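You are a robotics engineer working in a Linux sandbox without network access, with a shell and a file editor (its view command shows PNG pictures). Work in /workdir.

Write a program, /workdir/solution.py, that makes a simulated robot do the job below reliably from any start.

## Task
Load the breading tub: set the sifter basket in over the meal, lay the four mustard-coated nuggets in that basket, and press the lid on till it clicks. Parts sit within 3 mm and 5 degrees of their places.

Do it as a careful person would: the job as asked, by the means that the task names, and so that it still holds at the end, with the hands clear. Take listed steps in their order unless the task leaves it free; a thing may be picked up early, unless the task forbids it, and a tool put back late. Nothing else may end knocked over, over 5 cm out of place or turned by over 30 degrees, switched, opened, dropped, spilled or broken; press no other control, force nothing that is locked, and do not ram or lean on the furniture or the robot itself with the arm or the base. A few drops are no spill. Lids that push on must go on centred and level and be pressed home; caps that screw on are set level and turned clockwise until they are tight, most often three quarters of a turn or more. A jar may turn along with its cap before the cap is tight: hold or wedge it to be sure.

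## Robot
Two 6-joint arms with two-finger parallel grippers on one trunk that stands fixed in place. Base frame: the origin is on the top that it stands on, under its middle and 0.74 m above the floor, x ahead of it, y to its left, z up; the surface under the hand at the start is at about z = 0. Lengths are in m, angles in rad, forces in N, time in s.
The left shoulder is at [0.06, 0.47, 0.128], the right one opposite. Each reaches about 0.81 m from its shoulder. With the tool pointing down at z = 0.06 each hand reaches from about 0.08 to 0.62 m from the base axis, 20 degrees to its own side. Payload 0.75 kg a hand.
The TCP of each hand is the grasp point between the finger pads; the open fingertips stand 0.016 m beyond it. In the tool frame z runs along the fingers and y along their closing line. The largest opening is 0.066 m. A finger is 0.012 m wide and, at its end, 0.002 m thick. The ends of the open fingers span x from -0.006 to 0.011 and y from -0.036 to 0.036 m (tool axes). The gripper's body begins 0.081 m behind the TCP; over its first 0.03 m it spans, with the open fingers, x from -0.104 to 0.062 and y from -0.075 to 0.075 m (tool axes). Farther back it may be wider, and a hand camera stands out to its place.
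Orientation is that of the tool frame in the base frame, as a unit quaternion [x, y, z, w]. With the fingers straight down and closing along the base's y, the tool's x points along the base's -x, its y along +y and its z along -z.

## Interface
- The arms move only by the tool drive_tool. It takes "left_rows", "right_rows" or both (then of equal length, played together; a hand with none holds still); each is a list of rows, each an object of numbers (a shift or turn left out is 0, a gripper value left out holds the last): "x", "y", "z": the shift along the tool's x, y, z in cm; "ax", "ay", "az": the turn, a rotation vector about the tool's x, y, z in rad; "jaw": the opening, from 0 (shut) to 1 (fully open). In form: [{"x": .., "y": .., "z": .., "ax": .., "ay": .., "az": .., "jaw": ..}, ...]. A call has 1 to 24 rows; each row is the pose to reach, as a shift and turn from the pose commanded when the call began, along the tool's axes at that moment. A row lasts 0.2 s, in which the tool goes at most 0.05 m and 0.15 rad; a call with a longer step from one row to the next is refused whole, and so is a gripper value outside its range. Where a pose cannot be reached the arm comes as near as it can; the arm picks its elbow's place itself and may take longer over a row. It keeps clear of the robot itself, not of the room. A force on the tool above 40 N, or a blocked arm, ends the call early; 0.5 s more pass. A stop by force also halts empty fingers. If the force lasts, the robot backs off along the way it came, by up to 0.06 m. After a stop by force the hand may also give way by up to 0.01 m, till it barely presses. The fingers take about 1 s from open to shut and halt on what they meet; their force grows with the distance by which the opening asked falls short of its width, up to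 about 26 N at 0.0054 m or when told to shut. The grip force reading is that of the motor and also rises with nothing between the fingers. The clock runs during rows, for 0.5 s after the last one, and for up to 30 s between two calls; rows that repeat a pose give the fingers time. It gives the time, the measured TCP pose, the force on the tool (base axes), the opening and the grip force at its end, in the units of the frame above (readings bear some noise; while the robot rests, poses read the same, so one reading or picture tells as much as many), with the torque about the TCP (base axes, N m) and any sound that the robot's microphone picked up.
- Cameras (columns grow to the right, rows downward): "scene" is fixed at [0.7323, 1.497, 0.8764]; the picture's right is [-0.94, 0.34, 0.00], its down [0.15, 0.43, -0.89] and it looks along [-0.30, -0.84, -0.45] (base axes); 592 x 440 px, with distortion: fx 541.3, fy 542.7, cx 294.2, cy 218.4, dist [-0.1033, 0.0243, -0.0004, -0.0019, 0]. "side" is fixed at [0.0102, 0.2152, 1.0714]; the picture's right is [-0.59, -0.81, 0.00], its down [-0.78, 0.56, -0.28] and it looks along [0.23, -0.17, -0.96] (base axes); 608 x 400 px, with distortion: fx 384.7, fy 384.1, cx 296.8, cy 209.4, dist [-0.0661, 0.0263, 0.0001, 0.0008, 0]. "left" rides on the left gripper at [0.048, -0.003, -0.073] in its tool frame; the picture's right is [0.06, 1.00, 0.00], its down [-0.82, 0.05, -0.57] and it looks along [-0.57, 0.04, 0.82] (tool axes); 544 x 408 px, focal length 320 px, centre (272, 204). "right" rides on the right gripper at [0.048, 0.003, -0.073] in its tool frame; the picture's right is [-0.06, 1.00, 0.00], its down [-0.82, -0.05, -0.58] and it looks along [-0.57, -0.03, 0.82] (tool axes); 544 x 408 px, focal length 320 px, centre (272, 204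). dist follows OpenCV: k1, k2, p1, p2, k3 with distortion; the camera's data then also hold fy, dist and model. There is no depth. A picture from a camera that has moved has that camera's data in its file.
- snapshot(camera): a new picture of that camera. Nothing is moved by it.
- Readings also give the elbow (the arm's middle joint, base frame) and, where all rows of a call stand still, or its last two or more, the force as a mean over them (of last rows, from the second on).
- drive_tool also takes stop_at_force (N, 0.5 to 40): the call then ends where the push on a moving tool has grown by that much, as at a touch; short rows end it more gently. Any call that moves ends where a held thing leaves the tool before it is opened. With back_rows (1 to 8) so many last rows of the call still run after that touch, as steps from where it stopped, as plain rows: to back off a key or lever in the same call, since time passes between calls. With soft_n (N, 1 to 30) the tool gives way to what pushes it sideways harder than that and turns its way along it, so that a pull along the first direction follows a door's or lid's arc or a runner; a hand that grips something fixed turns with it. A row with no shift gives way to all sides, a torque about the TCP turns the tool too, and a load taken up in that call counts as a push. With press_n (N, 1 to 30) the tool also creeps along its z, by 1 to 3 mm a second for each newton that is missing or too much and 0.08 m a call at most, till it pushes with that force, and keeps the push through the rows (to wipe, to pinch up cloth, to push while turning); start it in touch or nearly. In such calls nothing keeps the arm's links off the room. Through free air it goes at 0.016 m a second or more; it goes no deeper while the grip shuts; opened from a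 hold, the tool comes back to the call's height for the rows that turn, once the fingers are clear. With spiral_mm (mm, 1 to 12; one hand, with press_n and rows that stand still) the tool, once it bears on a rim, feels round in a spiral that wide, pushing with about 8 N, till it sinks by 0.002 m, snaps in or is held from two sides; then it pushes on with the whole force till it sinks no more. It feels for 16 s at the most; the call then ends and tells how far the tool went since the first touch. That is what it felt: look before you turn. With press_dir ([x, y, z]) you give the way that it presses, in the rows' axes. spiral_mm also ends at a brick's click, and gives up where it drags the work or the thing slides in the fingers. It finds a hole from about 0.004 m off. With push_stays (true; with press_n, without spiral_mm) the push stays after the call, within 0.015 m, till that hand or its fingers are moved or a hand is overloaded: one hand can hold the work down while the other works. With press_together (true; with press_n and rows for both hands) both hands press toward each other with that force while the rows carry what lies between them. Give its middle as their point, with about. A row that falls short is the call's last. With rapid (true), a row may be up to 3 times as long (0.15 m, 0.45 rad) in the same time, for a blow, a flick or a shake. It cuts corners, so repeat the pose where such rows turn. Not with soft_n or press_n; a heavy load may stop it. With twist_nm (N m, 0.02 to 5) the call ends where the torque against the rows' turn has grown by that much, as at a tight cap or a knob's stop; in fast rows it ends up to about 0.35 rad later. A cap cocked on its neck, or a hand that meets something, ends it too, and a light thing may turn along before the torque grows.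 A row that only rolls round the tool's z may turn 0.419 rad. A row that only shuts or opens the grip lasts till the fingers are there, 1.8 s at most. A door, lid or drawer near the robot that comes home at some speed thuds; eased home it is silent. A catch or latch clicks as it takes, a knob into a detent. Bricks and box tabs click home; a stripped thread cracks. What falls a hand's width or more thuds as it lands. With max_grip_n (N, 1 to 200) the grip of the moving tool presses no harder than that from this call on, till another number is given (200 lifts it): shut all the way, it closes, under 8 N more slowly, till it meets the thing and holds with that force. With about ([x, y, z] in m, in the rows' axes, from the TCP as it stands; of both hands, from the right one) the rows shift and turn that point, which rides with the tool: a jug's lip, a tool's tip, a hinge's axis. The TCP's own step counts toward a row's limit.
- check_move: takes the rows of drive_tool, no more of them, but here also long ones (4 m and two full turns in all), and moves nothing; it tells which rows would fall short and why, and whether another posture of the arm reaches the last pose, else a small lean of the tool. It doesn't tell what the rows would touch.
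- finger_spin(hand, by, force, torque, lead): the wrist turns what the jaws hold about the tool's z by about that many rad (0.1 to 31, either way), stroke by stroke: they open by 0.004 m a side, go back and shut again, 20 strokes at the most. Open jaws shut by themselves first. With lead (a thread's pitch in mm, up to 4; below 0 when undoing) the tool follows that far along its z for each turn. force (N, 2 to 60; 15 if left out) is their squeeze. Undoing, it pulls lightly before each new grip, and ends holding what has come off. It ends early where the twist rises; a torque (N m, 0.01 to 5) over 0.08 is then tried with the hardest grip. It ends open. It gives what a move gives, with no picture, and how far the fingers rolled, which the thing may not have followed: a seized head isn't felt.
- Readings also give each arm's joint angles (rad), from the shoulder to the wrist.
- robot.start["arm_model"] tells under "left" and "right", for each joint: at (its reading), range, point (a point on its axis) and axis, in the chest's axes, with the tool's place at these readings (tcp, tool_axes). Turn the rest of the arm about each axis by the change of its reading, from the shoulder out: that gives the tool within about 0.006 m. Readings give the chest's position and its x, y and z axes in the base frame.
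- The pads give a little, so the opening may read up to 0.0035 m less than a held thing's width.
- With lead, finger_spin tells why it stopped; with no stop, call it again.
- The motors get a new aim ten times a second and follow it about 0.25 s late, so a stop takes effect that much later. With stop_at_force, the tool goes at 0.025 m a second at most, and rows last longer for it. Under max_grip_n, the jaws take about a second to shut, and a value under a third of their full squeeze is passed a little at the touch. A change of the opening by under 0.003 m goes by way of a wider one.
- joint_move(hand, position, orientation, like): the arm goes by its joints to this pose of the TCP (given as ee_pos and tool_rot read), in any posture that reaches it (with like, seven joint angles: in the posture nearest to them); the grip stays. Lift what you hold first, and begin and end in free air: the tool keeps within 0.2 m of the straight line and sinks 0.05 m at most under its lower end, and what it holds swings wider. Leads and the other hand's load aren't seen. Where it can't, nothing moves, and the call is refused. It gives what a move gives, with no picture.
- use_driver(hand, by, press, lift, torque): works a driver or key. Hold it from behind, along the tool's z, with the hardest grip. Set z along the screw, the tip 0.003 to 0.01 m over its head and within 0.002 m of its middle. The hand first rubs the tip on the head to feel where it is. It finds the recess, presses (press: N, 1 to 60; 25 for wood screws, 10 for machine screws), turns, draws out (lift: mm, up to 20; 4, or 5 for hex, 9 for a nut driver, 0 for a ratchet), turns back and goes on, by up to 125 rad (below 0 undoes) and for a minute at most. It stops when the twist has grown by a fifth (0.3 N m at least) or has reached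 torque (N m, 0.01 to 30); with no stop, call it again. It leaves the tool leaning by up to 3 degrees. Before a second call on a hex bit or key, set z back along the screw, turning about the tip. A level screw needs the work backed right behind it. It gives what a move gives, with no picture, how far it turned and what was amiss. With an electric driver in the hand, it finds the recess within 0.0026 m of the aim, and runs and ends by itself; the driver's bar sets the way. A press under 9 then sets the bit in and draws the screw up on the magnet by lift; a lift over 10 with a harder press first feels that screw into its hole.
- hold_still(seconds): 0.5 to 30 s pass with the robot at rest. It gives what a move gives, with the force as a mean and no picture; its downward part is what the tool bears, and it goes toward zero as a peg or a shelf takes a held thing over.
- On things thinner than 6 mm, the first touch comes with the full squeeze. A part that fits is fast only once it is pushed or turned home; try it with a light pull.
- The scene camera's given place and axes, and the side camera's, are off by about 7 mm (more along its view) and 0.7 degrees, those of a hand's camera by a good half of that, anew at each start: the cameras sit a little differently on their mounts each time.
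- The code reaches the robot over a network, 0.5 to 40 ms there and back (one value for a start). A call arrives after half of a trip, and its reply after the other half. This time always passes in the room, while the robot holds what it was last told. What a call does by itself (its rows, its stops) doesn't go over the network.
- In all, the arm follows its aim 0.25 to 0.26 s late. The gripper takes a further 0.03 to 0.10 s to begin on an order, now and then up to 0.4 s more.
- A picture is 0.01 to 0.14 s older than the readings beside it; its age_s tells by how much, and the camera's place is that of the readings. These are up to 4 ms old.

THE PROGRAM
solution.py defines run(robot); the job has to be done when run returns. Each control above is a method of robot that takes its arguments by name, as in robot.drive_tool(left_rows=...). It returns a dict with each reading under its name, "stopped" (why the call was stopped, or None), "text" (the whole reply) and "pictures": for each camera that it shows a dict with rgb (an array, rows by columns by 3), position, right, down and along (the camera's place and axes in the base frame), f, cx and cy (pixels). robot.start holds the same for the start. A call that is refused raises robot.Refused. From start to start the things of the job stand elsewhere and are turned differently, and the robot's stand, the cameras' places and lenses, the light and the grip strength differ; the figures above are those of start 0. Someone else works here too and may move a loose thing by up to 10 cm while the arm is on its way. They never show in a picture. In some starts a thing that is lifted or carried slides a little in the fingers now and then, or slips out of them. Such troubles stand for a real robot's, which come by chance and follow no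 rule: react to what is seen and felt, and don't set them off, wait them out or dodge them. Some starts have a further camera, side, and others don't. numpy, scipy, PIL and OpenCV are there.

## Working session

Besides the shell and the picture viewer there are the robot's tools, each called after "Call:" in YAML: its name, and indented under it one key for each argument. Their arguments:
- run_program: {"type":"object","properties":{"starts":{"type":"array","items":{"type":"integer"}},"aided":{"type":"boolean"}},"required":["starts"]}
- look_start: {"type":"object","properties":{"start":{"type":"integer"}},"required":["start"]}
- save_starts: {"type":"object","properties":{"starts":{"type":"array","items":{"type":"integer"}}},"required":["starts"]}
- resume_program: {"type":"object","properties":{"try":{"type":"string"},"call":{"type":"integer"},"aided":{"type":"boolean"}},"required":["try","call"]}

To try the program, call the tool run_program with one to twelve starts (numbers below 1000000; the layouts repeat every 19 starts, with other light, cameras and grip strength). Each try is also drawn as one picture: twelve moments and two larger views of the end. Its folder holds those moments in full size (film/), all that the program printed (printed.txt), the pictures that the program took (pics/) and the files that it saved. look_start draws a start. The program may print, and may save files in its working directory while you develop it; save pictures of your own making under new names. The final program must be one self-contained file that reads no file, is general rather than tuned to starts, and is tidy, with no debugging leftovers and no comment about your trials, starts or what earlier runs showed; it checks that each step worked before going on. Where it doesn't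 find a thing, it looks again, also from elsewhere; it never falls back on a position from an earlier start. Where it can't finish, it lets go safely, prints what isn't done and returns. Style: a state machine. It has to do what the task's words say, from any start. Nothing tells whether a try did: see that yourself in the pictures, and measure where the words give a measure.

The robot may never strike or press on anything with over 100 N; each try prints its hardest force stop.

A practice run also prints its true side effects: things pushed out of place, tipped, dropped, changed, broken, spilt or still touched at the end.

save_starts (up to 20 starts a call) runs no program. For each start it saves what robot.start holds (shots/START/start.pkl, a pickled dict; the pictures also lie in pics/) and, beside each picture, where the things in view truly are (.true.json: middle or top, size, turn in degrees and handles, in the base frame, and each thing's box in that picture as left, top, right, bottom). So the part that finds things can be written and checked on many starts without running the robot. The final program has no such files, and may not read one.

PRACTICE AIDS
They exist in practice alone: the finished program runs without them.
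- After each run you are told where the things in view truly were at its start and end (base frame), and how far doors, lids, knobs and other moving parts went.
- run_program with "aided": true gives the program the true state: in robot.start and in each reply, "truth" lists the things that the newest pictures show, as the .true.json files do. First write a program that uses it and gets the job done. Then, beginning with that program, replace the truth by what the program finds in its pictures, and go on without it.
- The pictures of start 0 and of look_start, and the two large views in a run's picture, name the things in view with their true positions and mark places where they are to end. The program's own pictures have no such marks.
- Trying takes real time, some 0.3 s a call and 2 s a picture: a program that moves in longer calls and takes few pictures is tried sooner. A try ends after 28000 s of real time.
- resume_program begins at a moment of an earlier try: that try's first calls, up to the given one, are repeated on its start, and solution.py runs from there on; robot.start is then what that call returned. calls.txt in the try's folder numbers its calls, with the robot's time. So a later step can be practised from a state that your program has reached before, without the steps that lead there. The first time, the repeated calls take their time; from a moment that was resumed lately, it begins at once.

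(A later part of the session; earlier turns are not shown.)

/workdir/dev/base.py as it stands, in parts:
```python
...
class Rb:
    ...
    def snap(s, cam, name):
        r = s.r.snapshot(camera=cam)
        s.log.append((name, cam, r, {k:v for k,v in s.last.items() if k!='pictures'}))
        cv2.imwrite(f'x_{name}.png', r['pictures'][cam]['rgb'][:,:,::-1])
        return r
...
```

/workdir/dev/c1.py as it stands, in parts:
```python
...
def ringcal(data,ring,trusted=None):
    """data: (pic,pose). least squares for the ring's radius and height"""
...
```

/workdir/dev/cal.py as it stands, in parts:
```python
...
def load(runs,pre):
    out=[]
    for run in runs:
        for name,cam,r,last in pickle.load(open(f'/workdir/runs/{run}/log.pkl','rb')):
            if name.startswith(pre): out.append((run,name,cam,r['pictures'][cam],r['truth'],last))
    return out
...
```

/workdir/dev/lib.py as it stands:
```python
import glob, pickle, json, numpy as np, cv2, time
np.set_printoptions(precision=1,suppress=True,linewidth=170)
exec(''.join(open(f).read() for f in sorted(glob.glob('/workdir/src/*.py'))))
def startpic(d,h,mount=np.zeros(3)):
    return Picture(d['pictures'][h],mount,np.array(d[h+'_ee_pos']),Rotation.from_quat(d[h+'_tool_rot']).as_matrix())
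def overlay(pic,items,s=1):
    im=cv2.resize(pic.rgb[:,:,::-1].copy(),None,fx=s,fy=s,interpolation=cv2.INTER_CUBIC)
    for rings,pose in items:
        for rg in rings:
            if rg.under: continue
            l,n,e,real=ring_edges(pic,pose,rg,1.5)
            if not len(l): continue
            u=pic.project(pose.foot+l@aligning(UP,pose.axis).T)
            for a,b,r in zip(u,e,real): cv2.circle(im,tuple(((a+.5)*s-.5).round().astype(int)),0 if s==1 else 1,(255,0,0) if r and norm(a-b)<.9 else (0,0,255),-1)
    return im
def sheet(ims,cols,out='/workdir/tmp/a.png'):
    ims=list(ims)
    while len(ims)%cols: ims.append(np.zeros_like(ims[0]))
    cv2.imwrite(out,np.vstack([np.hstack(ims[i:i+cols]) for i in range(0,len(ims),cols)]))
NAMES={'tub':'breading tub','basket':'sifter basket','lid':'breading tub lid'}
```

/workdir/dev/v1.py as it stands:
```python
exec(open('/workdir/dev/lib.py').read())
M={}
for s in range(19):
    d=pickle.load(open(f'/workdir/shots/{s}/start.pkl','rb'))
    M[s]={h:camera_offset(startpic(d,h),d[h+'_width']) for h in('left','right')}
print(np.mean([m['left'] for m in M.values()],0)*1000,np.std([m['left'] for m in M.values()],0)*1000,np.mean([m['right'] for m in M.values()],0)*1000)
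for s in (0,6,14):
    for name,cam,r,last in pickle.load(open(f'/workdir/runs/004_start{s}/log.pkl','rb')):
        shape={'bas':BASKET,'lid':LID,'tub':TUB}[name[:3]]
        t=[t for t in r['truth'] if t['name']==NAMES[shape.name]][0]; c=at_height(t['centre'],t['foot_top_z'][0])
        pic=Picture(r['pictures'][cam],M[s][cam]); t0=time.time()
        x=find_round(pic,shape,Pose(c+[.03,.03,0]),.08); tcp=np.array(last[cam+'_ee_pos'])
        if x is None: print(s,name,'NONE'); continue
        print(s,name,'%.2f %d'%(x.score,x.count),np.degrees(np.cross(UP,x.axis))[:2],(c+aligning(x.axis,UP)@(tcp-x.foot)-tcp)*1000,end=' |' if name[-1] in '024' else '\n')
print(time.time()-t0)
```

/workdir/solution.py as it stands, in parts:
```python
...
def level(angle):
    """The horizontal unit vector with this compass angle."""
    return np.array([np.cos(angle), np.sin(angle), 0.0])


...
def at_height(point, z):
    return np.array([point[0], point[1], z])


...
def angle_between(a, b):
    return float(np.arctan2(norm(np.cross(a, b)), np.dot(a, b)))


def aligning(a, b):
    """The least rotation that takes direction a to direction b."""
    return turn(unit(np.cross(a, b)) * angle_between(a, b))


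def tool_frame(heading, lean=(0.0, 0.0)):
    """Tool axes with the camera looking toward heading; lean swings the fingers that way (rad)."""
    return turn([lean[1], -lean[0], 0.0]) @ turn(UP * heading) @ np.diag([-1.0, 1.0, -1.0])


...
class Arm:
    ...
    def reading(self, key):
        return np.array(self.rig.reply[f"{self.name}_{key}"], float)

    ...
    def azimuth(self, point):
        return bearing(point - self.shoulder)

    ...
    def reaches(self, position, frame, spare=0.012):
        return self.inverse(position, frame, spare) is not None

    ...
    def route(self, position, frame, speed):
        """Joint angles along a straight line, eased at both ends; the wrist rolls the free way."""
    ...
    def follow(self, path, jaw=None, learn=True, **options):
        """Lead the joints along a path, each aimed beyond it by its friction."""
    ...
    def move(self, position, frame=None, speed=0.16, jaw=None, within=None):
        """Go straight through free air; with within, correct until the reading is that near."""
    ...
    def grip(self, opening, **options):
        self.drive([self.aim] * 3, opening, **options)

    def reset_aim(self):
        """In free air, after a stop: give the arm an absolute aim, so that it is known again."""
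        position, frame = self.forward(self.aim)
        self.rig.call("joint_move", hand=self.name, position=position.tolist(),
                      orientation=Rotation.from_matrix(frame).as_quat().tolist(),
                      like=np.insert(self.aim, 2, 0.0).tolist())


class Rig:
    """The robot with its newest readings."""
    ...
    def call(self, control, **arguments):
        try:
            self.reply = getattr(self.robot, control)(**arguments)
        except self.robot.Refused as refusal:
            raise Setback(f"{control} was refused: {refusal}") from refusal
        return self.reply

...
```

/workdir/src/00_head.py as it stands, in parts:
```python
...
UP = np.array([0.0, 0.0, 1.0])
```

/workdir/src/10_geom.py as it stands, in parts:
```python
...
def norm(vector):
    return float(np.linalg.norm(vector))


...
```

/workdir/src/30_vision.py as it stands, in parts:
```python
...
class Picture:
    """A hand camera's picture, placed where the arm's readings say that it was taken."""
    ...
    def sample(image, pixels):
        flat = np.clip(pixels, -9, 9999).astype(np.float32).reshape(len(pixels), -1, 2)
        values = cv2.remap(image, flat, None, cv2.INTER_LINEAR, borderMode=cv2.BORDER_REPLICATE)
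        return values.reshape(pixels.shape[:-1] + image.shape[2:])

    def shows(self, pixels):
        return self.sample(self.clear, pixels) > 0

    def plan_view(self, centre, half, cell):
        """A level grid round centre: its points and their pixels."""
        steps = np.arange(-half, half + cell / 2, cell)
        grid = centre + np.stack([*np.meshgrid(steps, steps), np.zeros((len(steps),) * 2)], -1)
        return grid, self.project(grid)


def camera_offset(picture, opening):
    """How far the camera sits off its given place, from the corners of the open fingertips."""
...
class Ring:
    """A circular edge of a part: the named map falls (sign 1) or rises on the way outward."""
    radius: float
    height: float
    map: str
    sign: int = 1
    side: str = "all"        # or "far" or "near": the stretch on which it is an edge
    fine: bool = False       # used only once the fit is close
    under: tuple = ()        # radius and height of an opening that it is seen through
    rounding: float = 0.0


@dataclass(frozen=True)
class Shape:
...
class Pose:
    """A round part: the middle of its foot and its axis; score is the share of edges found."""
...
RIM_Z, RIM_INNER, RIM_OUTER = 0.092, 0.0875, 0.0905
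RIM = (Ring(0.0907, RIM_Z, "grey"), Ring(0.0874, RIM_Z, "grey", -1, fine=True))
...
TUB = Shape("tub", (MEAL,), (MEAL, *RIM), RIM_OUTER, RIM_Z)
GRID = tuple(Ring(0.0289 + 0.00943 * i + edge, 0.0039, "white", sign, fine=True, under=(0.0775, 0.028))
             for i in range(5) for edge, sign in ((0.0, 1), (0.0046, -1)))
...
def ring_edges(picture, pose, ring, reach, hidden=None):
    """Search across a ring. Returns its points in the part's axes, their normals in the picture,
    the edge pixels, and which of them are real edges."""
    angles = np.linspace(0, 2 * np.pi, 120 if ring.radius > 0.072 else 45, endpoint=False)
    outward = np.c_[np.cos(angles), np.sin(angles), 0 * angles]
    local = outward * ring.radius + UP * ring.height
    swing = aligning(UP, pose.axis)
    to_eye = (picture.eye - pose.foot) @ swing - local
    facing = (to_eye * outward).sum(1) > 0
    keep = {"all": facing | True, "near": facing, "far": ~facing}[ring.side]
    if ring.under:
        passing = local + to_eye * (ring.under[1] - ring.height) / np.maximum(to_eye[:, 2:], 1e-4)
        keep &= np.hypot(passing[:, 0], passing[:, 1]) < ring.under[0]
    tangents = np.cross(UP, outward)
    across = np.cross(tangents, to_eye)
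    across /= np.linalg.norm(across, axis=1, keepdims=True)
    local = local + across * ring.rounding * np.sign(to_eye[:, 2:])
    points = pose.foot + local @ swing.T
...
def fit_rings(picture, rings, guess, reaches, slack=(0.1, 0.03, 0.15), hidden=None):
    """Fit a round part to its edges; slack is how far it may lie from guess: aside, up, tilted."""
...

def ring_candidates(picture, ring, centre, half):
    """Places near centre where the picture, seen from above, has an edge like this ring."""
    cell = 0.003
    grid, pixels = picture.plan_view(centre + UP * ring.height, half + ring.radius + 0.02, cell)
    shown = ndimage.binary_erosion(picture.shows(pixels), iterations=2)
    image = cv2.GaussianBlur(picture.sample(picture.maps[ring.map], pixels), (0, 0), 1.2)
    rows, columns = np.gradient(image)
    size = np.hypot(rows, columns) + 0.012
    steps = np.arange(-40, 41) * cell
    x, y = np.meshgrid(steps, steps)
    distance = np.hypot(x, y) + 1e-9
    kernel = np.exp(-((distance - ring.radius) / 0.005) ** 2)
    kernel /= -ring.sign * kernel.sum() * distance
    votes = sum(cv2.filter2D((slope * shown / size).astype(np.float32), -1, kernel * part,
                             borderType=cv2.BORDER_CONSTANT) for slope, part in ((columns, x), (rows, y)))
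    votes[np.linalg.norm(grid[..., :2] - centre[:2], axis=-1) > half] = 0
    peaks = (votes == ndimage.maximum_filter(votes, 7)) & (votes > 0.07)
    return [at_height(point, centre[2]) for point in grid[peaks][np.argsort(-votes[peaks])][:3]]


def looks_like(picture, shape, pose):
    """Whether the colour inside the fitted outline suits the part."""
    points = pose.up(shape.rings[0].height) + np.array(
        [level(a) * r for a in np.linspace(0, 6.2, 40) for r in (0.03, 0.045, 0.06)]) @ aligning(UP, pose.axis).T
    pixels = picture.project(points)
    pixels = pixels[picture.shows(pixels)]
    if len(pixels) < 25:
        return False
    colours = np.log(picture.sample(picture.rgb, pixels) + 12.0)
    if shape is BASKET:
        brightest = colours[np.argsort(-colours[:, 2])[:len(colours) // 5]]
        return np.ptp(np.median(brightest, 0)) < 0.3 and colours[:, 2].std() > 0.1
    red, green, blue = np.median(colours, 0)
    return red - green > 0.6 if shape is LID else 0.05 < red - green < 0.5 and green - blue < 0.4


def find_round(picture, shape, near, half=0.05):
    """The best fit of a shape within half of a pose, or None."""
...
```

View /workdir/tmp/a.png

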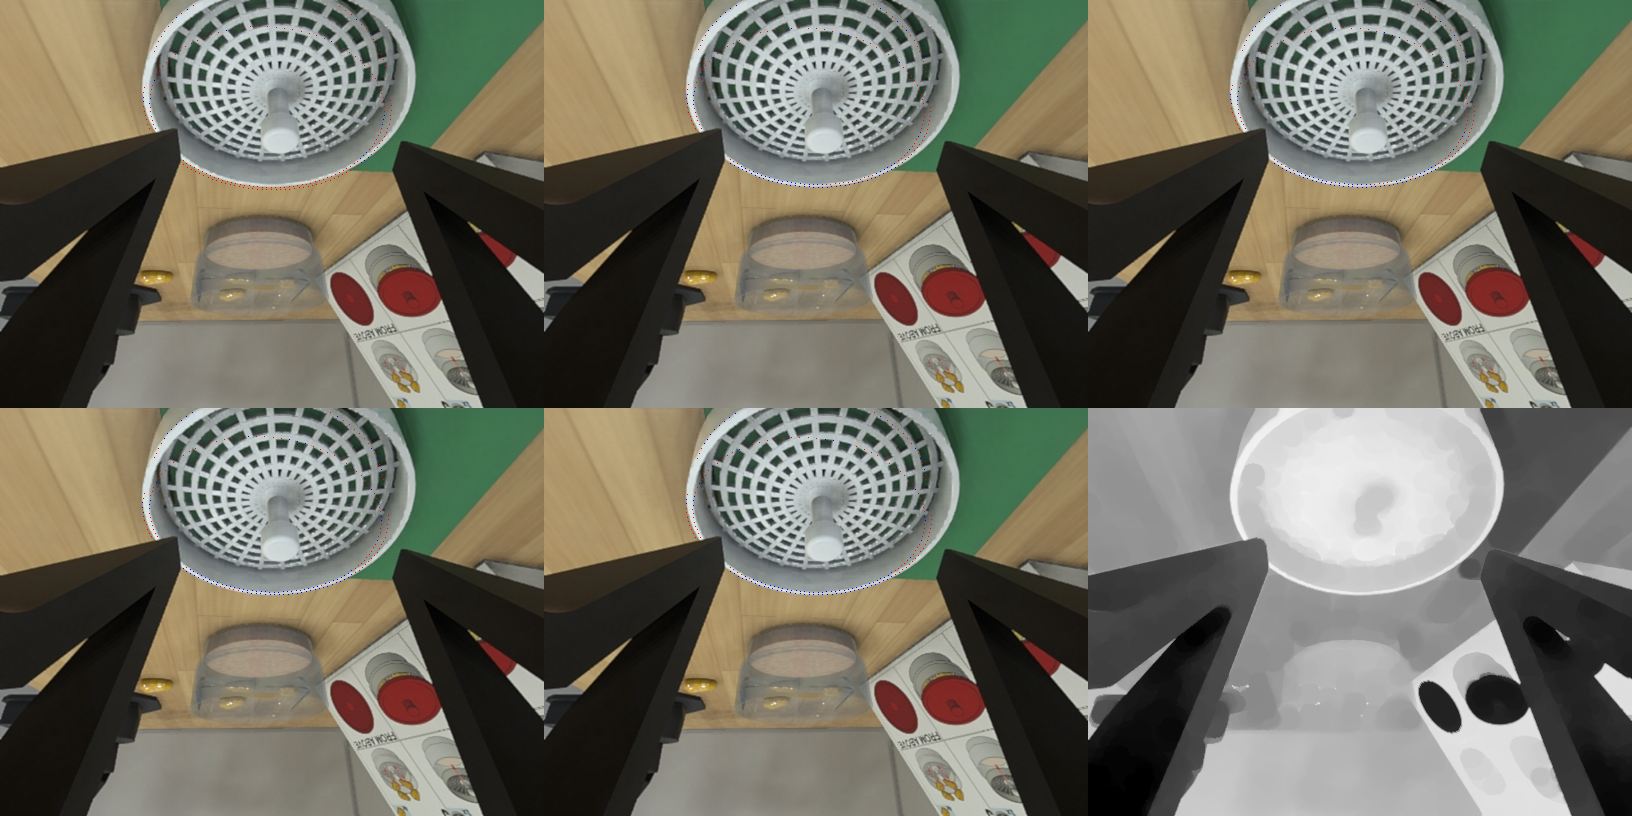

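```bash
cd /workdir; python - <<'E'
s=open('src/30_vision.py').read()
a=s.index('def ring_candidates'); b=s.index('def looks_like')
s=s[:a]+'''def ring_candidates(picture, ring, centre, half):
    """Places near centre, best first, where the picture seen from above has an edge like this ring."""
    cell, found = 0.003, []
    x, y = np.meshgrid(*[np.arange(-36, 37) * cell] * 2)
    distance = np.hypot(x, y) + 1e-9
    kernel = np.exp(-((distance - ring.radius) / 0.005) ** 2)
    kernel /= -ring.sign * kernel.sum() * distance
    for rise in (0.0, 0.014, -0.014, 0.028):
        grid, pixels = picture.plan_view(centre + UP * (ring.height + rise), half + ring.radius + 0.02, cell)
        shown = ndimage.binary_erosion(picture.shows(pixels), iterations=2)
        rows, columns = np.gradient(cv2.GaussianBlur(picture.sample(picture.maps[ring.map], pixels), (0, 0), 1.2))
        weight = shown / (np.hypot(rows, columns) + 0.012)
        votes = sum(cv2.filter2D((slope * weight).astype(np.float32), -1, kernel * part,
                                 borderType=cv2.BORDER_CONSTANT) for slope, part in ((columns, x), (rows, y)))
        votes[np.linalg.norm(grid[..., :2] - centre[:2], axis=-1) > half] = 0
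        peaks = (votes == ndimage.maximum_filter(votes, 11)) & (votes > 0.09)
        found += zip(votes[peaks], grid[peaks] - UP * ring.height)
    return [foot for _, foot in sorted(found, key=lambda item: -item[0])[:6]]


'''+s[b:]
open('src/30_vision.py','w').write(s)
E
python dev/v1.py
```

```text
[-1.5 -0.3  1.3] [2.9 2.  3.6] [-0.2  0.1 -0.5]
0 bas0 0.95 588 [-2.  3.] [ 1.4 -8.8  0.9] |0 bas1 0.80 385 [-1.7  2.7] [ 2.  -7.4  0.5]
0 bas2 0.83 439 [-1.4  2.9] [ -0.3 -13.5   3.3] |0 bas3 0.86 519 [-2.9  3.2] [-5.3 -5.5 -1.4]
0 bas4 0.89 540 [-1.9  3.8] [ -8.1 -14.4   4.6] |0 bas5 0.91 560 [-2.   2.6] [ 1.9 -8.4 -1.9]
0 lid0 1.00 86 [-2.4  2.7] [-2.4  2.6  7.4] |0 lid1 1.00 61 [-2.4  2.4] [0.3 1.1 6.1]
0 lid2 1.00 77 [-4.   1.1] [-6.4  4.9  3.9] |0 lid3 1.00 81 [-1.1  2.8] [  3.6 -17.7  11. ]
0 tub0 0.91 272 [0.8 2. ] [ 1.5 -4.3 -3. ] |0 tub1 0.91 221 [1.3 2.9] [-3.  -2.  -2.7]
0 tub2 0.91 224 [0.9 0. ] [ 6.3 -4.3 -3.6] |0 tub3 0.68 212 [-1.8  0.1] [ 4.5 -7.1 -1.3]
0 tub4 0.59 187 [-1.1 -1.4] [ 7.8 -6.4 -2.2] |0 tub5 0.81 191 [-0.2  0.3] [ 2.1 -5.3 -2.6]
6 bas0 0.91 606 [-1.9 -0.2] [ 1.6  3.8 -0.2] |6 bas1 0.78 416 [-1.8 -0.7] [3.3 5.  0.7]
6 bas2 0.80 451 [-2.2  0. ] [ 3.2  3.1 -0.7] |6 bas3 0.86 538 [-1.4 -0.1] [-2.9  2.4 -2.9]
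6 bas4 0.85 525 [-2.4  0.6] [-0.4  1.3 -4.3] |6 bas5 0.91 595 [-0.8 -0.9] [4.1 7.  1.3]
6 lid0 0.97 99 [ 0.1 -1.6] [-1.3  4.6  5.7] |6 lid1 1.00 61 [-0.4 -1.6] [-1.   2.3  4.3]
6 lid2 1.00 79 [-0.1 -0.9] [-4.4  0.3  2. ] |6 lid3 1.00 82 [-2.1 -0.5] [ 4.  -0.2  4.9]
6 tub0 0.87 297 [ 0.1 -2. ] [ 4.3 -7.6  1. ] |6 tub1 0.94 268 [ 0.4 -1.6] [ 2.7 -6.5  2.7]
6 tub2 0.85 280 [-0.4 -3.3] [ 7.7 -4.9  0.2] |6 tub3 0.72 234 [-0.8 -3.3] [ 10.9 -14.3  -2.9]
6 tub4 0.66 228 [-1.2 -4.2] [11.7 -9.7 -3.1] |6 tub5 0.74 197 [-0.5 -3.1] [ 6.  -8.  -0.9]
14 bas0 0.95 582 [-0.6  3.3] [ 0.4 -5.5  2.8] |14 bas1 0.80 379 [-0.4  3.2] [-0.1 -4.2  1.8]
14 bas2 0.81 437 [0.  3.1] [-2.2 -9.   2.9] |14 bas3 0.83 495 [-1.9  3. ] [-1.7  1.  -0. ]
14 bas4 0.88 527 [-0.2  3.6] [-5.6 -7.   5.2] |14 bas5 0.94 555 [-0.2  3.7] [-0.8 -4.1 -2.4]
14 lid0 1.00 86 [-2.   3.6] [-3.8  1.2  4.9] |14 lid1 1.00 60 [-2.   3.4] [-2.9  0.4  5.2]
14 lid2 1.00 79 [-2.7  2.1] [-5.1  6.1  3.1] |14 lid3 1.00 83 [-0.5  2.9] [  0.1 -13.1   6.2]
14 tub0 0.91 307 [2.6 1.1] [ 4.  -2.7 -1.4] |14 tub1 1.00 285 [2.5 1.1] [ 3.6 -3.5  0.6]
14 tub2 0.80 272 [2.6 0.9] [ 1.6 -2.5 -3.3] |14 tub3 0.75 235 [2.5 1.8] [ 6.9 -1.3 -0.3]
14 tub4 0.68 231 [2.7 1.2] [ 3.  -0.4 -3. ] |14 tub5 0.80 207 [2.7 1.3] [ 3.4 -2.6 -2.1]
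0.7705860137939453
```

```bash
cd /workdir; cat > dev/hook.py <<'E'

# ================= development hook
import pickle
np.set_printoptions(precision=1,suppress=True,linewidth=170)
LOG=[]; TRUTH={}; NAMES={'tub':'breading tub','basket':'sifter basket','lid':'breading tub lid'}
def note_truth(r):
    for t in r.get('truth') or []:
        if 'nugget' not in t['name']: TRUTH[t['name']]=t
def true_foot(name):
    t=TRUTH[NAMES[name]]; return at_height(t['centre'],t['foot_top_z'][0])
def install(rig):
    robot=rig.robot; note_truth(robot.start); snap=robot.snapshot
    def snapshot(camera):
        r=snap(camera=camera); note_truth(r)
        arm=getattr(rig,camera,None)
        LOG.append(dict(cam=camera,shot=r['pictures'][camera],truth=r.get('truth'),tag=TAG[0],last={k:v for k,v in rig.reply.items() if k not in('pictures','arm_model')},mount=arm and arm.mount))
        return r
    robot.snapshot=snapshot
TAG=['']
def save(): pickle.dump(LOG,open('log.pkl','wb'))
def mm(v): return np.round(np.asarray(v)*1000,1)
E
cat > dev/e3.py <<'E'
CAMERA = np.array([0.048, 0.0, -0.073])
def look(arm):
    return Picture(arm.rig.robot.snapshot(camera=arm.name)["pictures"][arm.name], arm.mount, arm.position, arm.frame)
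def leaning(heading, lean): return tool_frame(heading, lean*level(heading)[:2])
def vantage(target, distance, slant, heading, ahead=0.32):
    frame = leaning(heading, slant - ahead)
    eye = target - distance * (np.sin(slant) * level(heading) - np.cos(slant) * UP)
    return eye - frame @ CAMERA, frame
def pick(arm, shape, pose, lean):
    knob = pose.up(shape.grip_height)
    for turn_ in (0,-.4,-.8,-1.2,-1.5):
        frame = leaning(arm.azimuth(knob)+turn_, lean)
        if all(arm.reaches(knob - d*frame[:,2], frame, .03) for d in (0,.08,.16)): break
    arm.move(knob-.16*frame[:,2],frame,jaw=.066)
    est=[]
    for d in (.16,.08):
        arm.move(knob-d*frame[:,2],frame)
        TAG[0]=f'pick {shape.name} {d}'
        pose=find_round(look(arm),shape,pose,.06); knob=pose.up(shape.grip_height); est.append(knob)
        print(shape.name,d,mm(knob-true_foot(shape.name)),np.degrees(pose.axis[:2]),pose.score*100)
    knob=2*est[1]-est[0]
    arm.move(knob-.03*frame[:,2],frame,speed=.1,within=.003)
    arm.move(knob,frame,speed=.05,within=.0015)
    TAG[0]=f'at {shape.name}'; look(arm); b=true_foot(shape.name)
    arm.grip(0); print('width',mm(arm.width),arm.rig.reply['text'][-300:])
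    TAG[0]=f'grip {shape.name}'; look(arm); print('moved',mm(true_foot(shape.name)-b),TRUTH[NAMES[shape.name]])
    arm.move(arm.position+UP*.05,frame,speed=.08)
    TAG[0]=f'lift {shape.name}'; look(arm); print('width',mm(arm.width),TRUTH[NAMES[shape.name]])
def lean_for(arm,point):
    for lean in np.arange(0,.75,.05):
        if arm.reaches(point,leaning(arm.azimuth(point),lean),.025): break
    return lean
def watch(rig,shape,holder,w,tub):
    TAG[0]=f'watch {shape.name}'
    pic=look(w); guess=Pose(holder.position-UP*shape.grip_height+watch.off,tub.axis)
    part=find_round(pic,shape,guess,.04)
    t=TRUTH[NAMES[shape.name]]
    if part is None: print('no part',t); return None
    watch.off=part.foot-holder.position+UP*shape.grip_height
    S=aligning(tub.axis,UP); print('seen',mm(S@(part.foot-tub.foot)),'true',mm(true_foot(shape.name)-true_foot('tub')),'tilt %.1f %s score %.2f'%(np.degrees(angle_between(part.axis,tub.axis)),t['tilt'],part.score),holder.reading('wrist_force'))
    return part
def place(rig,shape,holder,w,tub,lean,heights):
    top=at_height(true_foot('tub'),.13+shape.grip_height); frame=leaning(holder.azimuth(top),lean)
    holder.move(at_height(holder.position,top[2]))
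    holder.move(top,frame); watch.off=np.zeros(3)
    S=aligning(tub.axis,UP)
    for z,n in heights:
        for k in range(n):
            part=watch(rig,shape,holder,w,tub)
            if part is None: return
            shift=S@(tub.up(z+shape.grip_height)-part.up(shape.grip_height)); fix=aligning(S@part.axis,UP)
            if norm(shift)<.001 and angle_between(part.axis,tub.axis)<.01: break
            stop=holder.follow(holder.route(holder.position+shift,fix@holder.frame,.05),learn=z>shape.seat)
            if stop: print('STOP',stop)
    watch(rig,shape,holder,w,tub)
def run(robot):
    rig=Rig(robot); install(rig)
    try: body(rig)
    finally: save()
def body(rig):
    robot=rig.robot
    for a in rig.arms:
        a.mount=camera_offset(Picture(robot.start['pictures'][a.name],np.zeros(3),a.position,a.frame),a.width); a.reset_aim()
    L,R=rig.arms
    R.move(np.array([.3,-.4,.25]),tool_frame(.3))
    lean=lean_for(L,at_height(true_foot('tub'),.172)); print('lean',lean)
    pick(L,BASKET,Pose(true_foot('basket')),lean)
    t=true_foot('tub')
    for dh in (0,.2,.4,.6):
        p,f=vantage(t+UP*.092,.30,.87,R.azimuth(t)+dh,.4)
        if R.reaches(p,f): break
    R.move(p,f); TAG[0]='tub'
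    tub=find_round(look(R),TUB,Pose(t),.1); print('tub',mm(tub.foot-true_foot('tub')),np.degrees(tub.axis[:2]),tub.score*100)
    place(rig,BASKET,L,R,tub,lean,[(.107,2),(.07,1),(.042,3),(.032,1)])
    L.grip(.045); watch(rig,BASKET,L,R,tub)
    L.move(L.position-L.frame[:,2]*.1+UP*.02); L.move(np.array([.3,.25,.22]),leaning(-.7,lean))
    TAG[0]='loaded'; look(R); print(TRUTH[NAMES['basket']],TRUTH[NAMES['tub']])
    pick(L,LID,Pose(true_foot('lid')),lean)
    place(rig,LID,L,R,tub,lean,[(.107,2),(.097,3),(.078,1)])
    for f in (8,15,25):
        r=rig.call('drive_tool',left_rows=[{}]*10,press_n=f,press_dir=(L.frame.T@-UP).tolist()); print(r['text'][:1500].split('truth')[0]); watch(rig,LID,L,R,tub)
        if 'click' in r['text']: break
    print({k:v for k,v in r.items() if k not in('pictures','truth','text')})
E
cat > mk.sh <<'E'
#!/bin/bash
cd /workdir; cat src/*.py "$@" > solution.py; python -m py_compile solution.py
E
chmod +x mk.sh; ./mk.sh dev/hook.py dev/e3.py
```

```text
(no output)
```

Call:
run_program:
  starts: [6]
  aided: true

```text
start 6: the program crashed; ended at 27 s after 24 calls; force stops 0; side effects: breader sifter is still touched; picture: runs/006_start6/film.png
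truly, at the start (base frame, m): breading tub middle [0.309, -0.083, 0.046], turned 3.0 degrees; sifter basket middle [0.246, 0.191, 0.032], turned -173.0 degrees; mustard-coated catfish nugget middle [0.153, 0.033, 0.011], turned -15.0 degrees; mustard-coated catfish nugget middle [0.236, -0.29, 0.016], turned 50.0 degrees; mustard-coated catfish nugget middle [0.309, -0.261, 0.016], turned 16.0 degrees; mustard-coated catfish nugget middle [0.178, -0.388, 0.011], turned 17.0 degrees; breading tub lid middle [0.285, 0.46, 0.028], turned 61.0 degrees; square glass dish middle [0.305, -0.305, 0.014], turned -90.0 degrees; green drying board middle [0.305, 0.327, 0.004], turned -89.0 degrees; breading tub leaflet middle [0.552, 0.058, 0.133], turned -90.0 degrees
truly, at the end (base frame, m): breading tub middle [0.309, -0.083, 0.046], turned 3.0 degrees; sifter basket middle [0.246, 0.191, 0.08], turned -173.0 degrees; mustard-coated catfish nugget middle [0.153, 0.033, 0.011], turned -15.0 degrees; mustard-coated catfish nugget middle [0.236, -0.29, 0.016], turned 50.0 degrees; mustard-coated catfish nugget middle [0.309, -0.261, 0.016], turned 16.0 degrees; mustard-coated catfish nugget middle [0.178, -0.388, 0.011], turned 17.0 degrees; breading tub lid middle [0.285, 0.46, 0.028], turned 61.0 degrees; green drying board middle [0.305, 0.327, 0.004], turned -89.0 degrees; square glass dish middle [0.305, -0.305, 0.014], turned -90.0 degrees; breading tub leaflet middle [0.552, 0.058, 0.133], turned -90.0 degrees
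lean 0.4
basket 0.16 [-2.1 -8.8 47.1] [0.  2.2] 88.18380743982495
basket 0.08 [-2.3 -6.7 44.9] [0.1 2.1] 79.47598253275109
width 22.6 6
right_gripper_force: 0.1
right_joint angles: [0.286, -0.361, 0.0, 1.868, 0.0, 1.637, -0.014]
right_elbow: [0.0132, -0.4847, 0.4297]
left joints allow a turn about the tool's z of: [2.967, -2.967]
chest position: [-0.0001, 0.0, 0.1281]
chest axes: [[1.0, 0.0, 0.0], [0.0, 1.0, 0.0], [0.0, 0.0, 1.0]]
moved [0. 0. 0.] {'name': 'sifter basket', 'centre': [0.246, 0.191, 0.032], 'size': [0.165, 0.165, 0.048], 'yaw': -173.0, 'tilt': 0, 'foot_top_z': [0.008, 0.056]}
width 22.6 {'name': 'sifter basket', 'centre': [0.246, 0.192, 0.079], 'size': [0.165, 0.165, 0.048], 'yaw': -173.0, 'tilt': 1, 'foot_top_z': [0.054, 0.105]}
Traceback (most recent call last):
  File "solution.py", line 604, in run
    try: body(rig)
         ~~~~^^^^^
  File "solution.py", line 619, in body
    tub=find_round(look(R),TUB,Pose(t),.1); print('tub',mm(tub.foot-true_foot('tub')),np.degrees(tub.axis[:2]),tub.score*100)
                                                           ^^^^^^^^
AttributeError: 'NoneType' object has no attribute 'foot'
```

```bash
cd /workdir; cat >> dev/lib.py <<'E'
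def loadlog(run):
    out=[]
    for e in pickle.load(open(glob.glob(f'/workdir/runs/{run}*/log.pkl')[0],'rb')):
        h=e['cam']; l=e['last']
        e['pic']=Picture(e['shot'],e['mount'],np.array(l[h+'_ee_pos']),Rotation.from_quat(l[h+'_tool_rot']).as_matrix())
        out.append(e)
    return out
def tfoot(e,name):
    t=[t for t in e['truth'] if t['name']==NAMES[name]]
    return at_height(t[0]['centre'],t[0]['foot_top_z'][0]) if t else None
def label(im,t): im=im.copy(); cv2.putText(im,t,(4,400),0,.5,(0,255,255),1); return im
E
cat > show.py <<'E'
import sys
exec(open('/workdir/dev/lib.py').read())
L=pickle.load(open(glob.glob(f'/workdir/runs/{sys.argv[1]}*/log.pkl')[0],'rb'))
idx=[int(i) for i in sys.argv[2:]] or range(len(L))
ims=[label(L[i]['shot']['rgb'][:,:,::-1],f"{i} {L[i]['cam']} {L[i]['tag']}") for i in idx]
cols=3 if len(ims)<=9 else 4 if len(ims)<=16 else 6
if cols>3: ims=[cv2.resize(i,None,fx=3/cols,fy=3/cols,interpolation=cv2.INTER_AREA) for i in ims]
sheet(ims,min(cols,len(ims)))
E
python show.py 006
```

```text
(no output)
```

View /workdir/tmp/a.png

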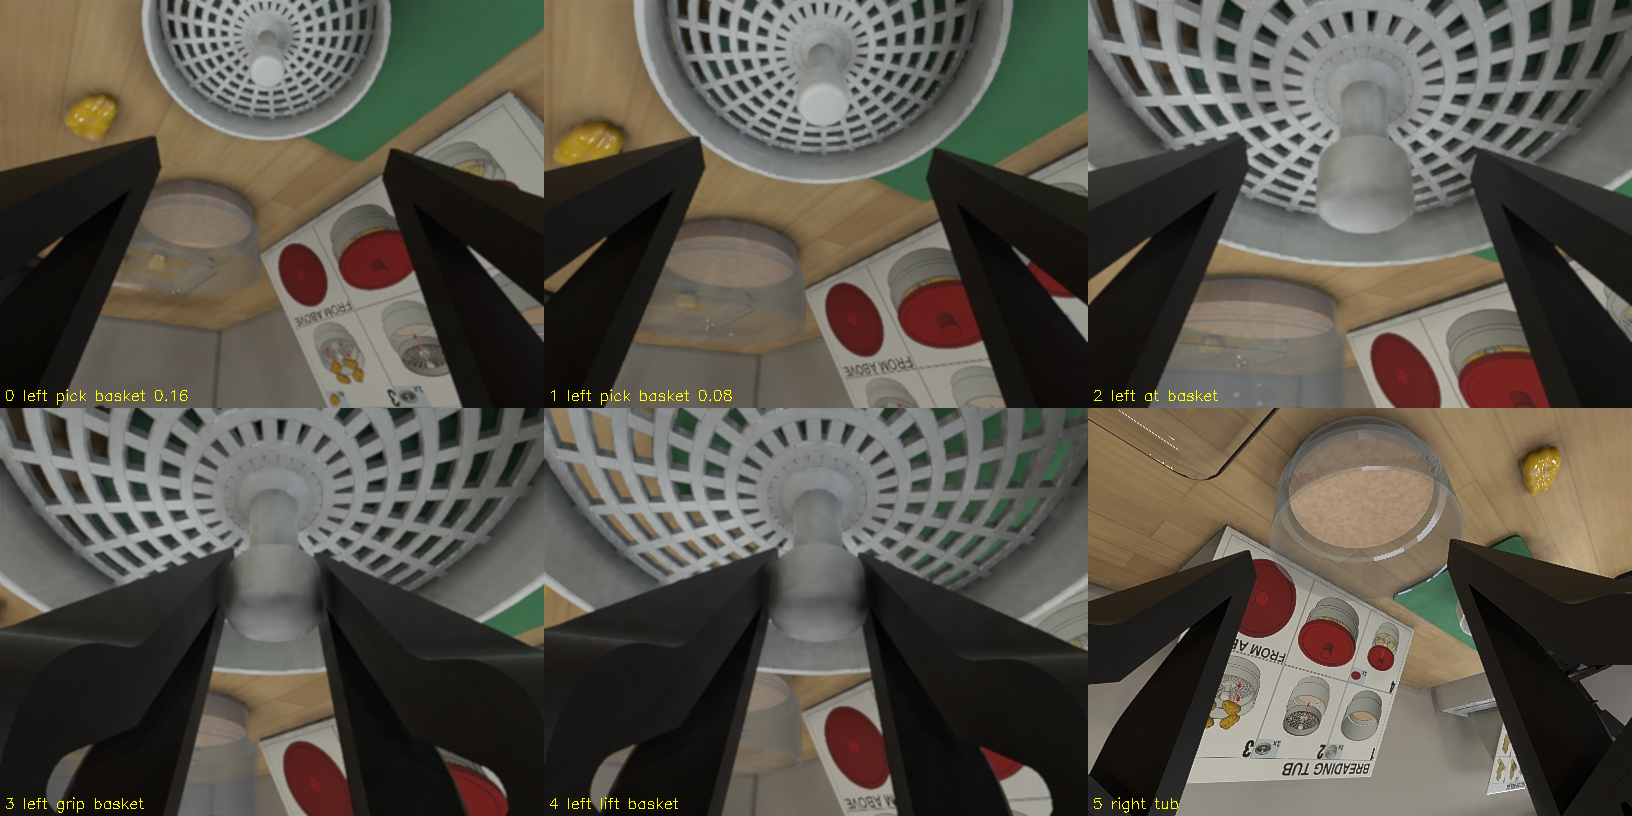

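```bash
cd /workdir; cat > dev/v3.py <<'E'
exec(open('/workdir/dev/lib.py').read())
e=loadlog('006')[5]; pic=e['pic']; c=tfoot(e,'tub')
pose=fit_rings(pic,TUB.outline,Pose(c),(20,14,10),(.1,.015,.03)); pose=fit_rings(pic,TUB.outline,pose,(7,5),(.1,.03,.05)); pose=fit_rings(pic,TUB.rings,pose,(5,3.5,2.5,2,1.5))
print(pose,looks_like(pic,TUB,pose))
crop=lambda im:im[:800,640:1600]
ims=[crop(overlay(pic,[],4)),crop(overlay(pic,[(TUB.rings,pose)],4))]
for m,g in (('grey',300),('light',300)):
    w=pic.maps[m]; ims.append(crop(cv2.resize(cv2.cvtColor(np.clip((w-np.median(w[:200,160:400]))*g+128,0,255).astype('uint8'),cv2.COLOR_GRAY2BGR),None,fx=4,fy=4,interpolation=cv2.INTER_CUBIC)))
sheet(ims,2)
E
python dev/v3.py
```

```text
Pose(foot=array([ 0.3, -0.1,  0. ]), axis=array([-0.1, -0. ,  1. ]), score=0.36950146627565983, count=126) True
```

View /workdir/tmp/a.png

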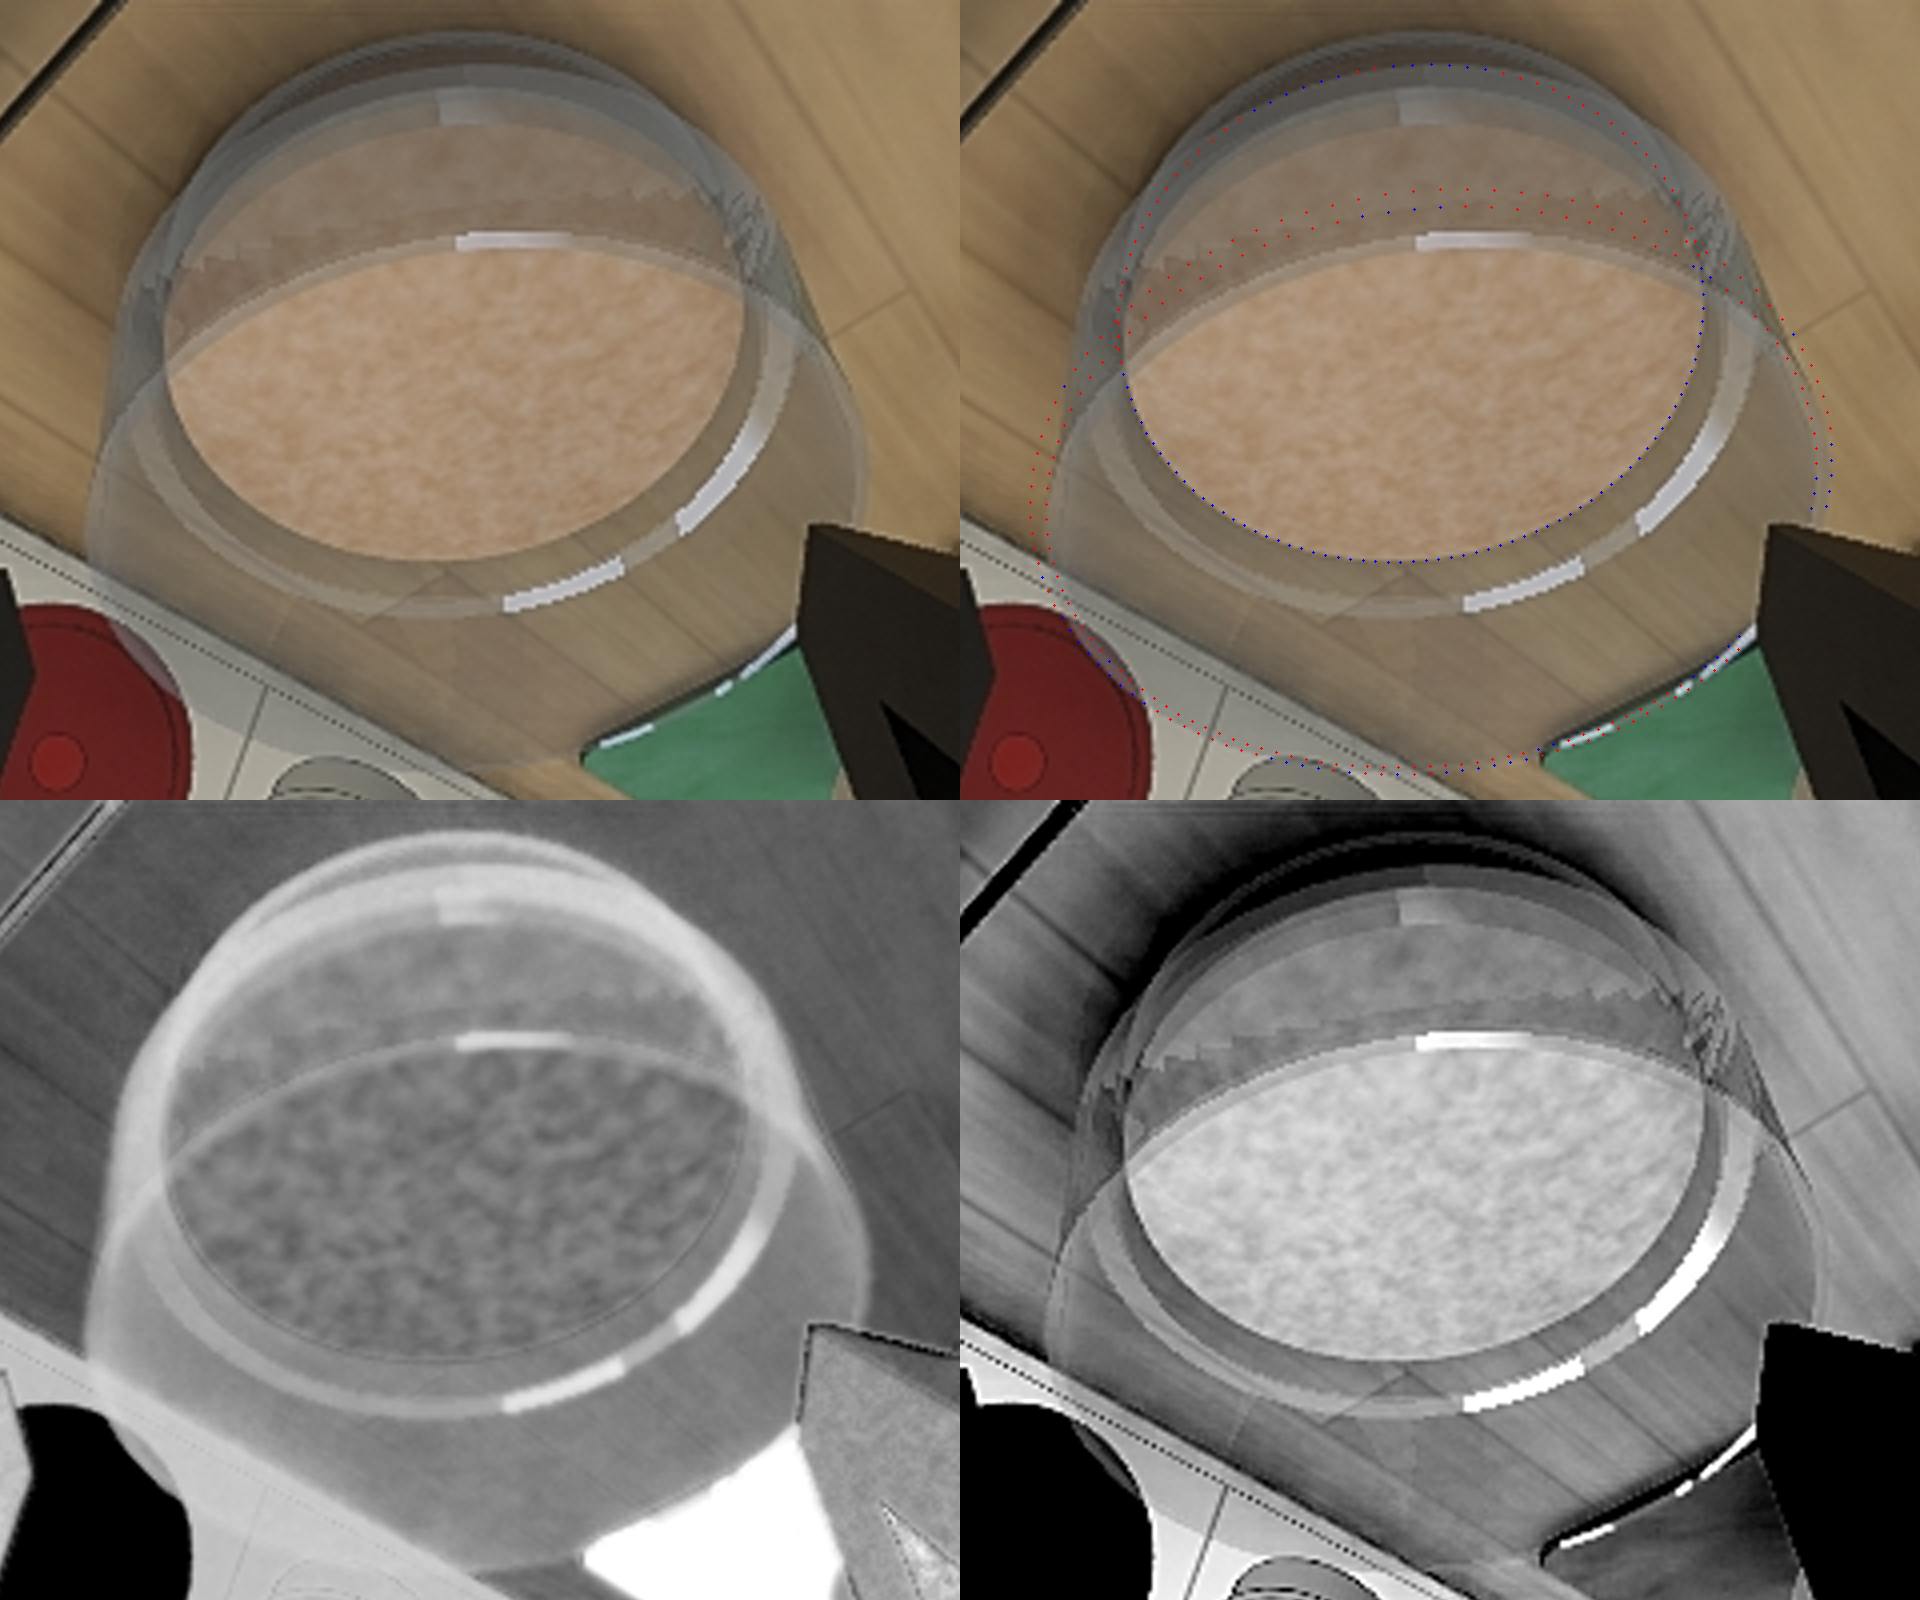

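```bash
cd /workdir; python - <<'E'
s=open('src/30_vision.py').read()
a=s.index('RIM = ('); b=s.index('GRID = tuple')
s=s[:a]+'''RIM = (Ring(0.0907, RIM_Z, "grey", side="far"), Ring(0.0874, RIM_Z, "grey", -1, "near"),
       Ring(0.0874, RIM_Z, "grey", -1, "far", fine=True))
FOOT = Ring(0.080, 0.0, "grey", side="near", oblique=0.5)
MEAL = Ring(0.0755, 0.0225, "pink", under=(0.0775, 0.037))
TUB = Shape("tub", (MEAL, *RIM, FOOT), (MEAL, *RIM, FOOT), RIM_OUTER, RIM_Z)
'''+s[b:]
s=s.replace("""    rounding: float = 0.0
""","""    rounding: float = 0.0
    oblique: float = 0.0     # least slope off the axis at which it stands out
""")
s=s.replace("""    facing = (to_eye * outward).sum(1) > 0
""","""    facing = (to_eye * outward).sum(1) > ring.oblique * to_eye[:, 2]
""")
open('src/30_vision.py','w').write(s)
E
cat > dev/c2.py <<'E'
exec(open('/workdir/dev/c1.py').read().split("if __name__")[0])
D=[]
E=[(Picture(r['pictures'][cam]),r) for s in (0,6,14) for name,cam,r,last in pickle.load(open(f'/workdir/runs/004_start{s}/log.pkl','rb')) if name[:3]=='tub']
e=loadlog('006')[5]; E.append((e['pic'],e))
for pic,r in E:
    x=find_round(pic,TUB,Pose(tfoot(r,'tub')+[.03,-.02,0]),.07)
    print(x and (round(x.score,2),x.count,np.degrees(x.axis[:2])))
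    if x: D.append((pic,x))
for rg in TUB.rings+(Ring(.0905,.033,'grey',1,'near'),Ring(.077,.037,'grey',-1,'near',oblique=.2),Ring(.0874,.092,'light',1,'near',oblique=.2),Ring(.0905,.092,'light',1,'near',oblique=.2),Ring(.0875,.037,'grey',1,'far'),Ring(.077,.037,'grey',-1,'far')): ringcal(D,rg)
sheet([overlay(p,[(TUB.rings,x)]) for p,x in D[1:6]+D[-4:]],3)
E
python dev/c2.py
```

```text
(0.91, 264, array([ 1.9, -0.8]))
(0.91, 221, array([ 2.9, -1.3]))
(0.9, 217, array([ 0. , -0.9]))
(0.66, 164, array([-0. ,  1.8]))
None
(0.8, 183, array([0.3, 0.2]))
(0.86, 282, array([-2.1, -0.2]))
(0.94, 269, array([-1.6, -0.4]))
(0.84, 217, array([-3.3,  0.4]))
(0.67, 167, array([-3.3,  0.8]))
(0.58, 147, array([-4.2,  1.2]))
(0.73, 177, array([-3.1,  0.5]))
(0.9, 298, array([ 1.1, -2.6]))
(1.0, 285, array([ 1.1, -2.5]))
(0.78, 213, array([ 0.8, -2.6]))
(0.71, 183, array([ 1.7, -2.6]))
(0.6, 149, array([ 1.3, -2.8]))
(0.79, 200, array([ 1.3, -2.7]))
(0.59, 151, array([-3.6,  0.8]))
0.0756 0.0224 pink 1 all 1644 med 0.06
0.0905 0.0922 grey 1 far 1126 med 0.14
0.0873 0.0919 grey -1 near 349 med 0.37
0.0877 0.0913 grey -1 far 877 med 0.13Traceback (most recent call last):
  File "/workdir/dev/c2.py", line 9, in <module>
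    for rg in TUB.rings+(Ring(.0905,.033,'grey',1,'near'),Ring(.077,.037,'grey',-1,'near',oblique=.2),Ring(.0874,.092,'light',1,'near',oblique=.2),Ring(.0905,.092,'light',1,'near',oblique=.2),Ring(.0875,.037,'grey',1,'far'),Ring(.077,.037,'grey',-1,'far')): ringcal(D,rg)
                                                                                                                                                                                                                                                                  ~~~~~~~^^^^^^
  File "<string>", line 14, in ringcal
    return _nx.concatenate(arrs, 0, dtype=dtype, casting=casting)
           ~~~~~~~~~~~~~~~^^^^^^^^^^^^^^^^^^^^^^^^^^^^^^^^^^^^^^^
ValueError: need at least one array to concatenate
```

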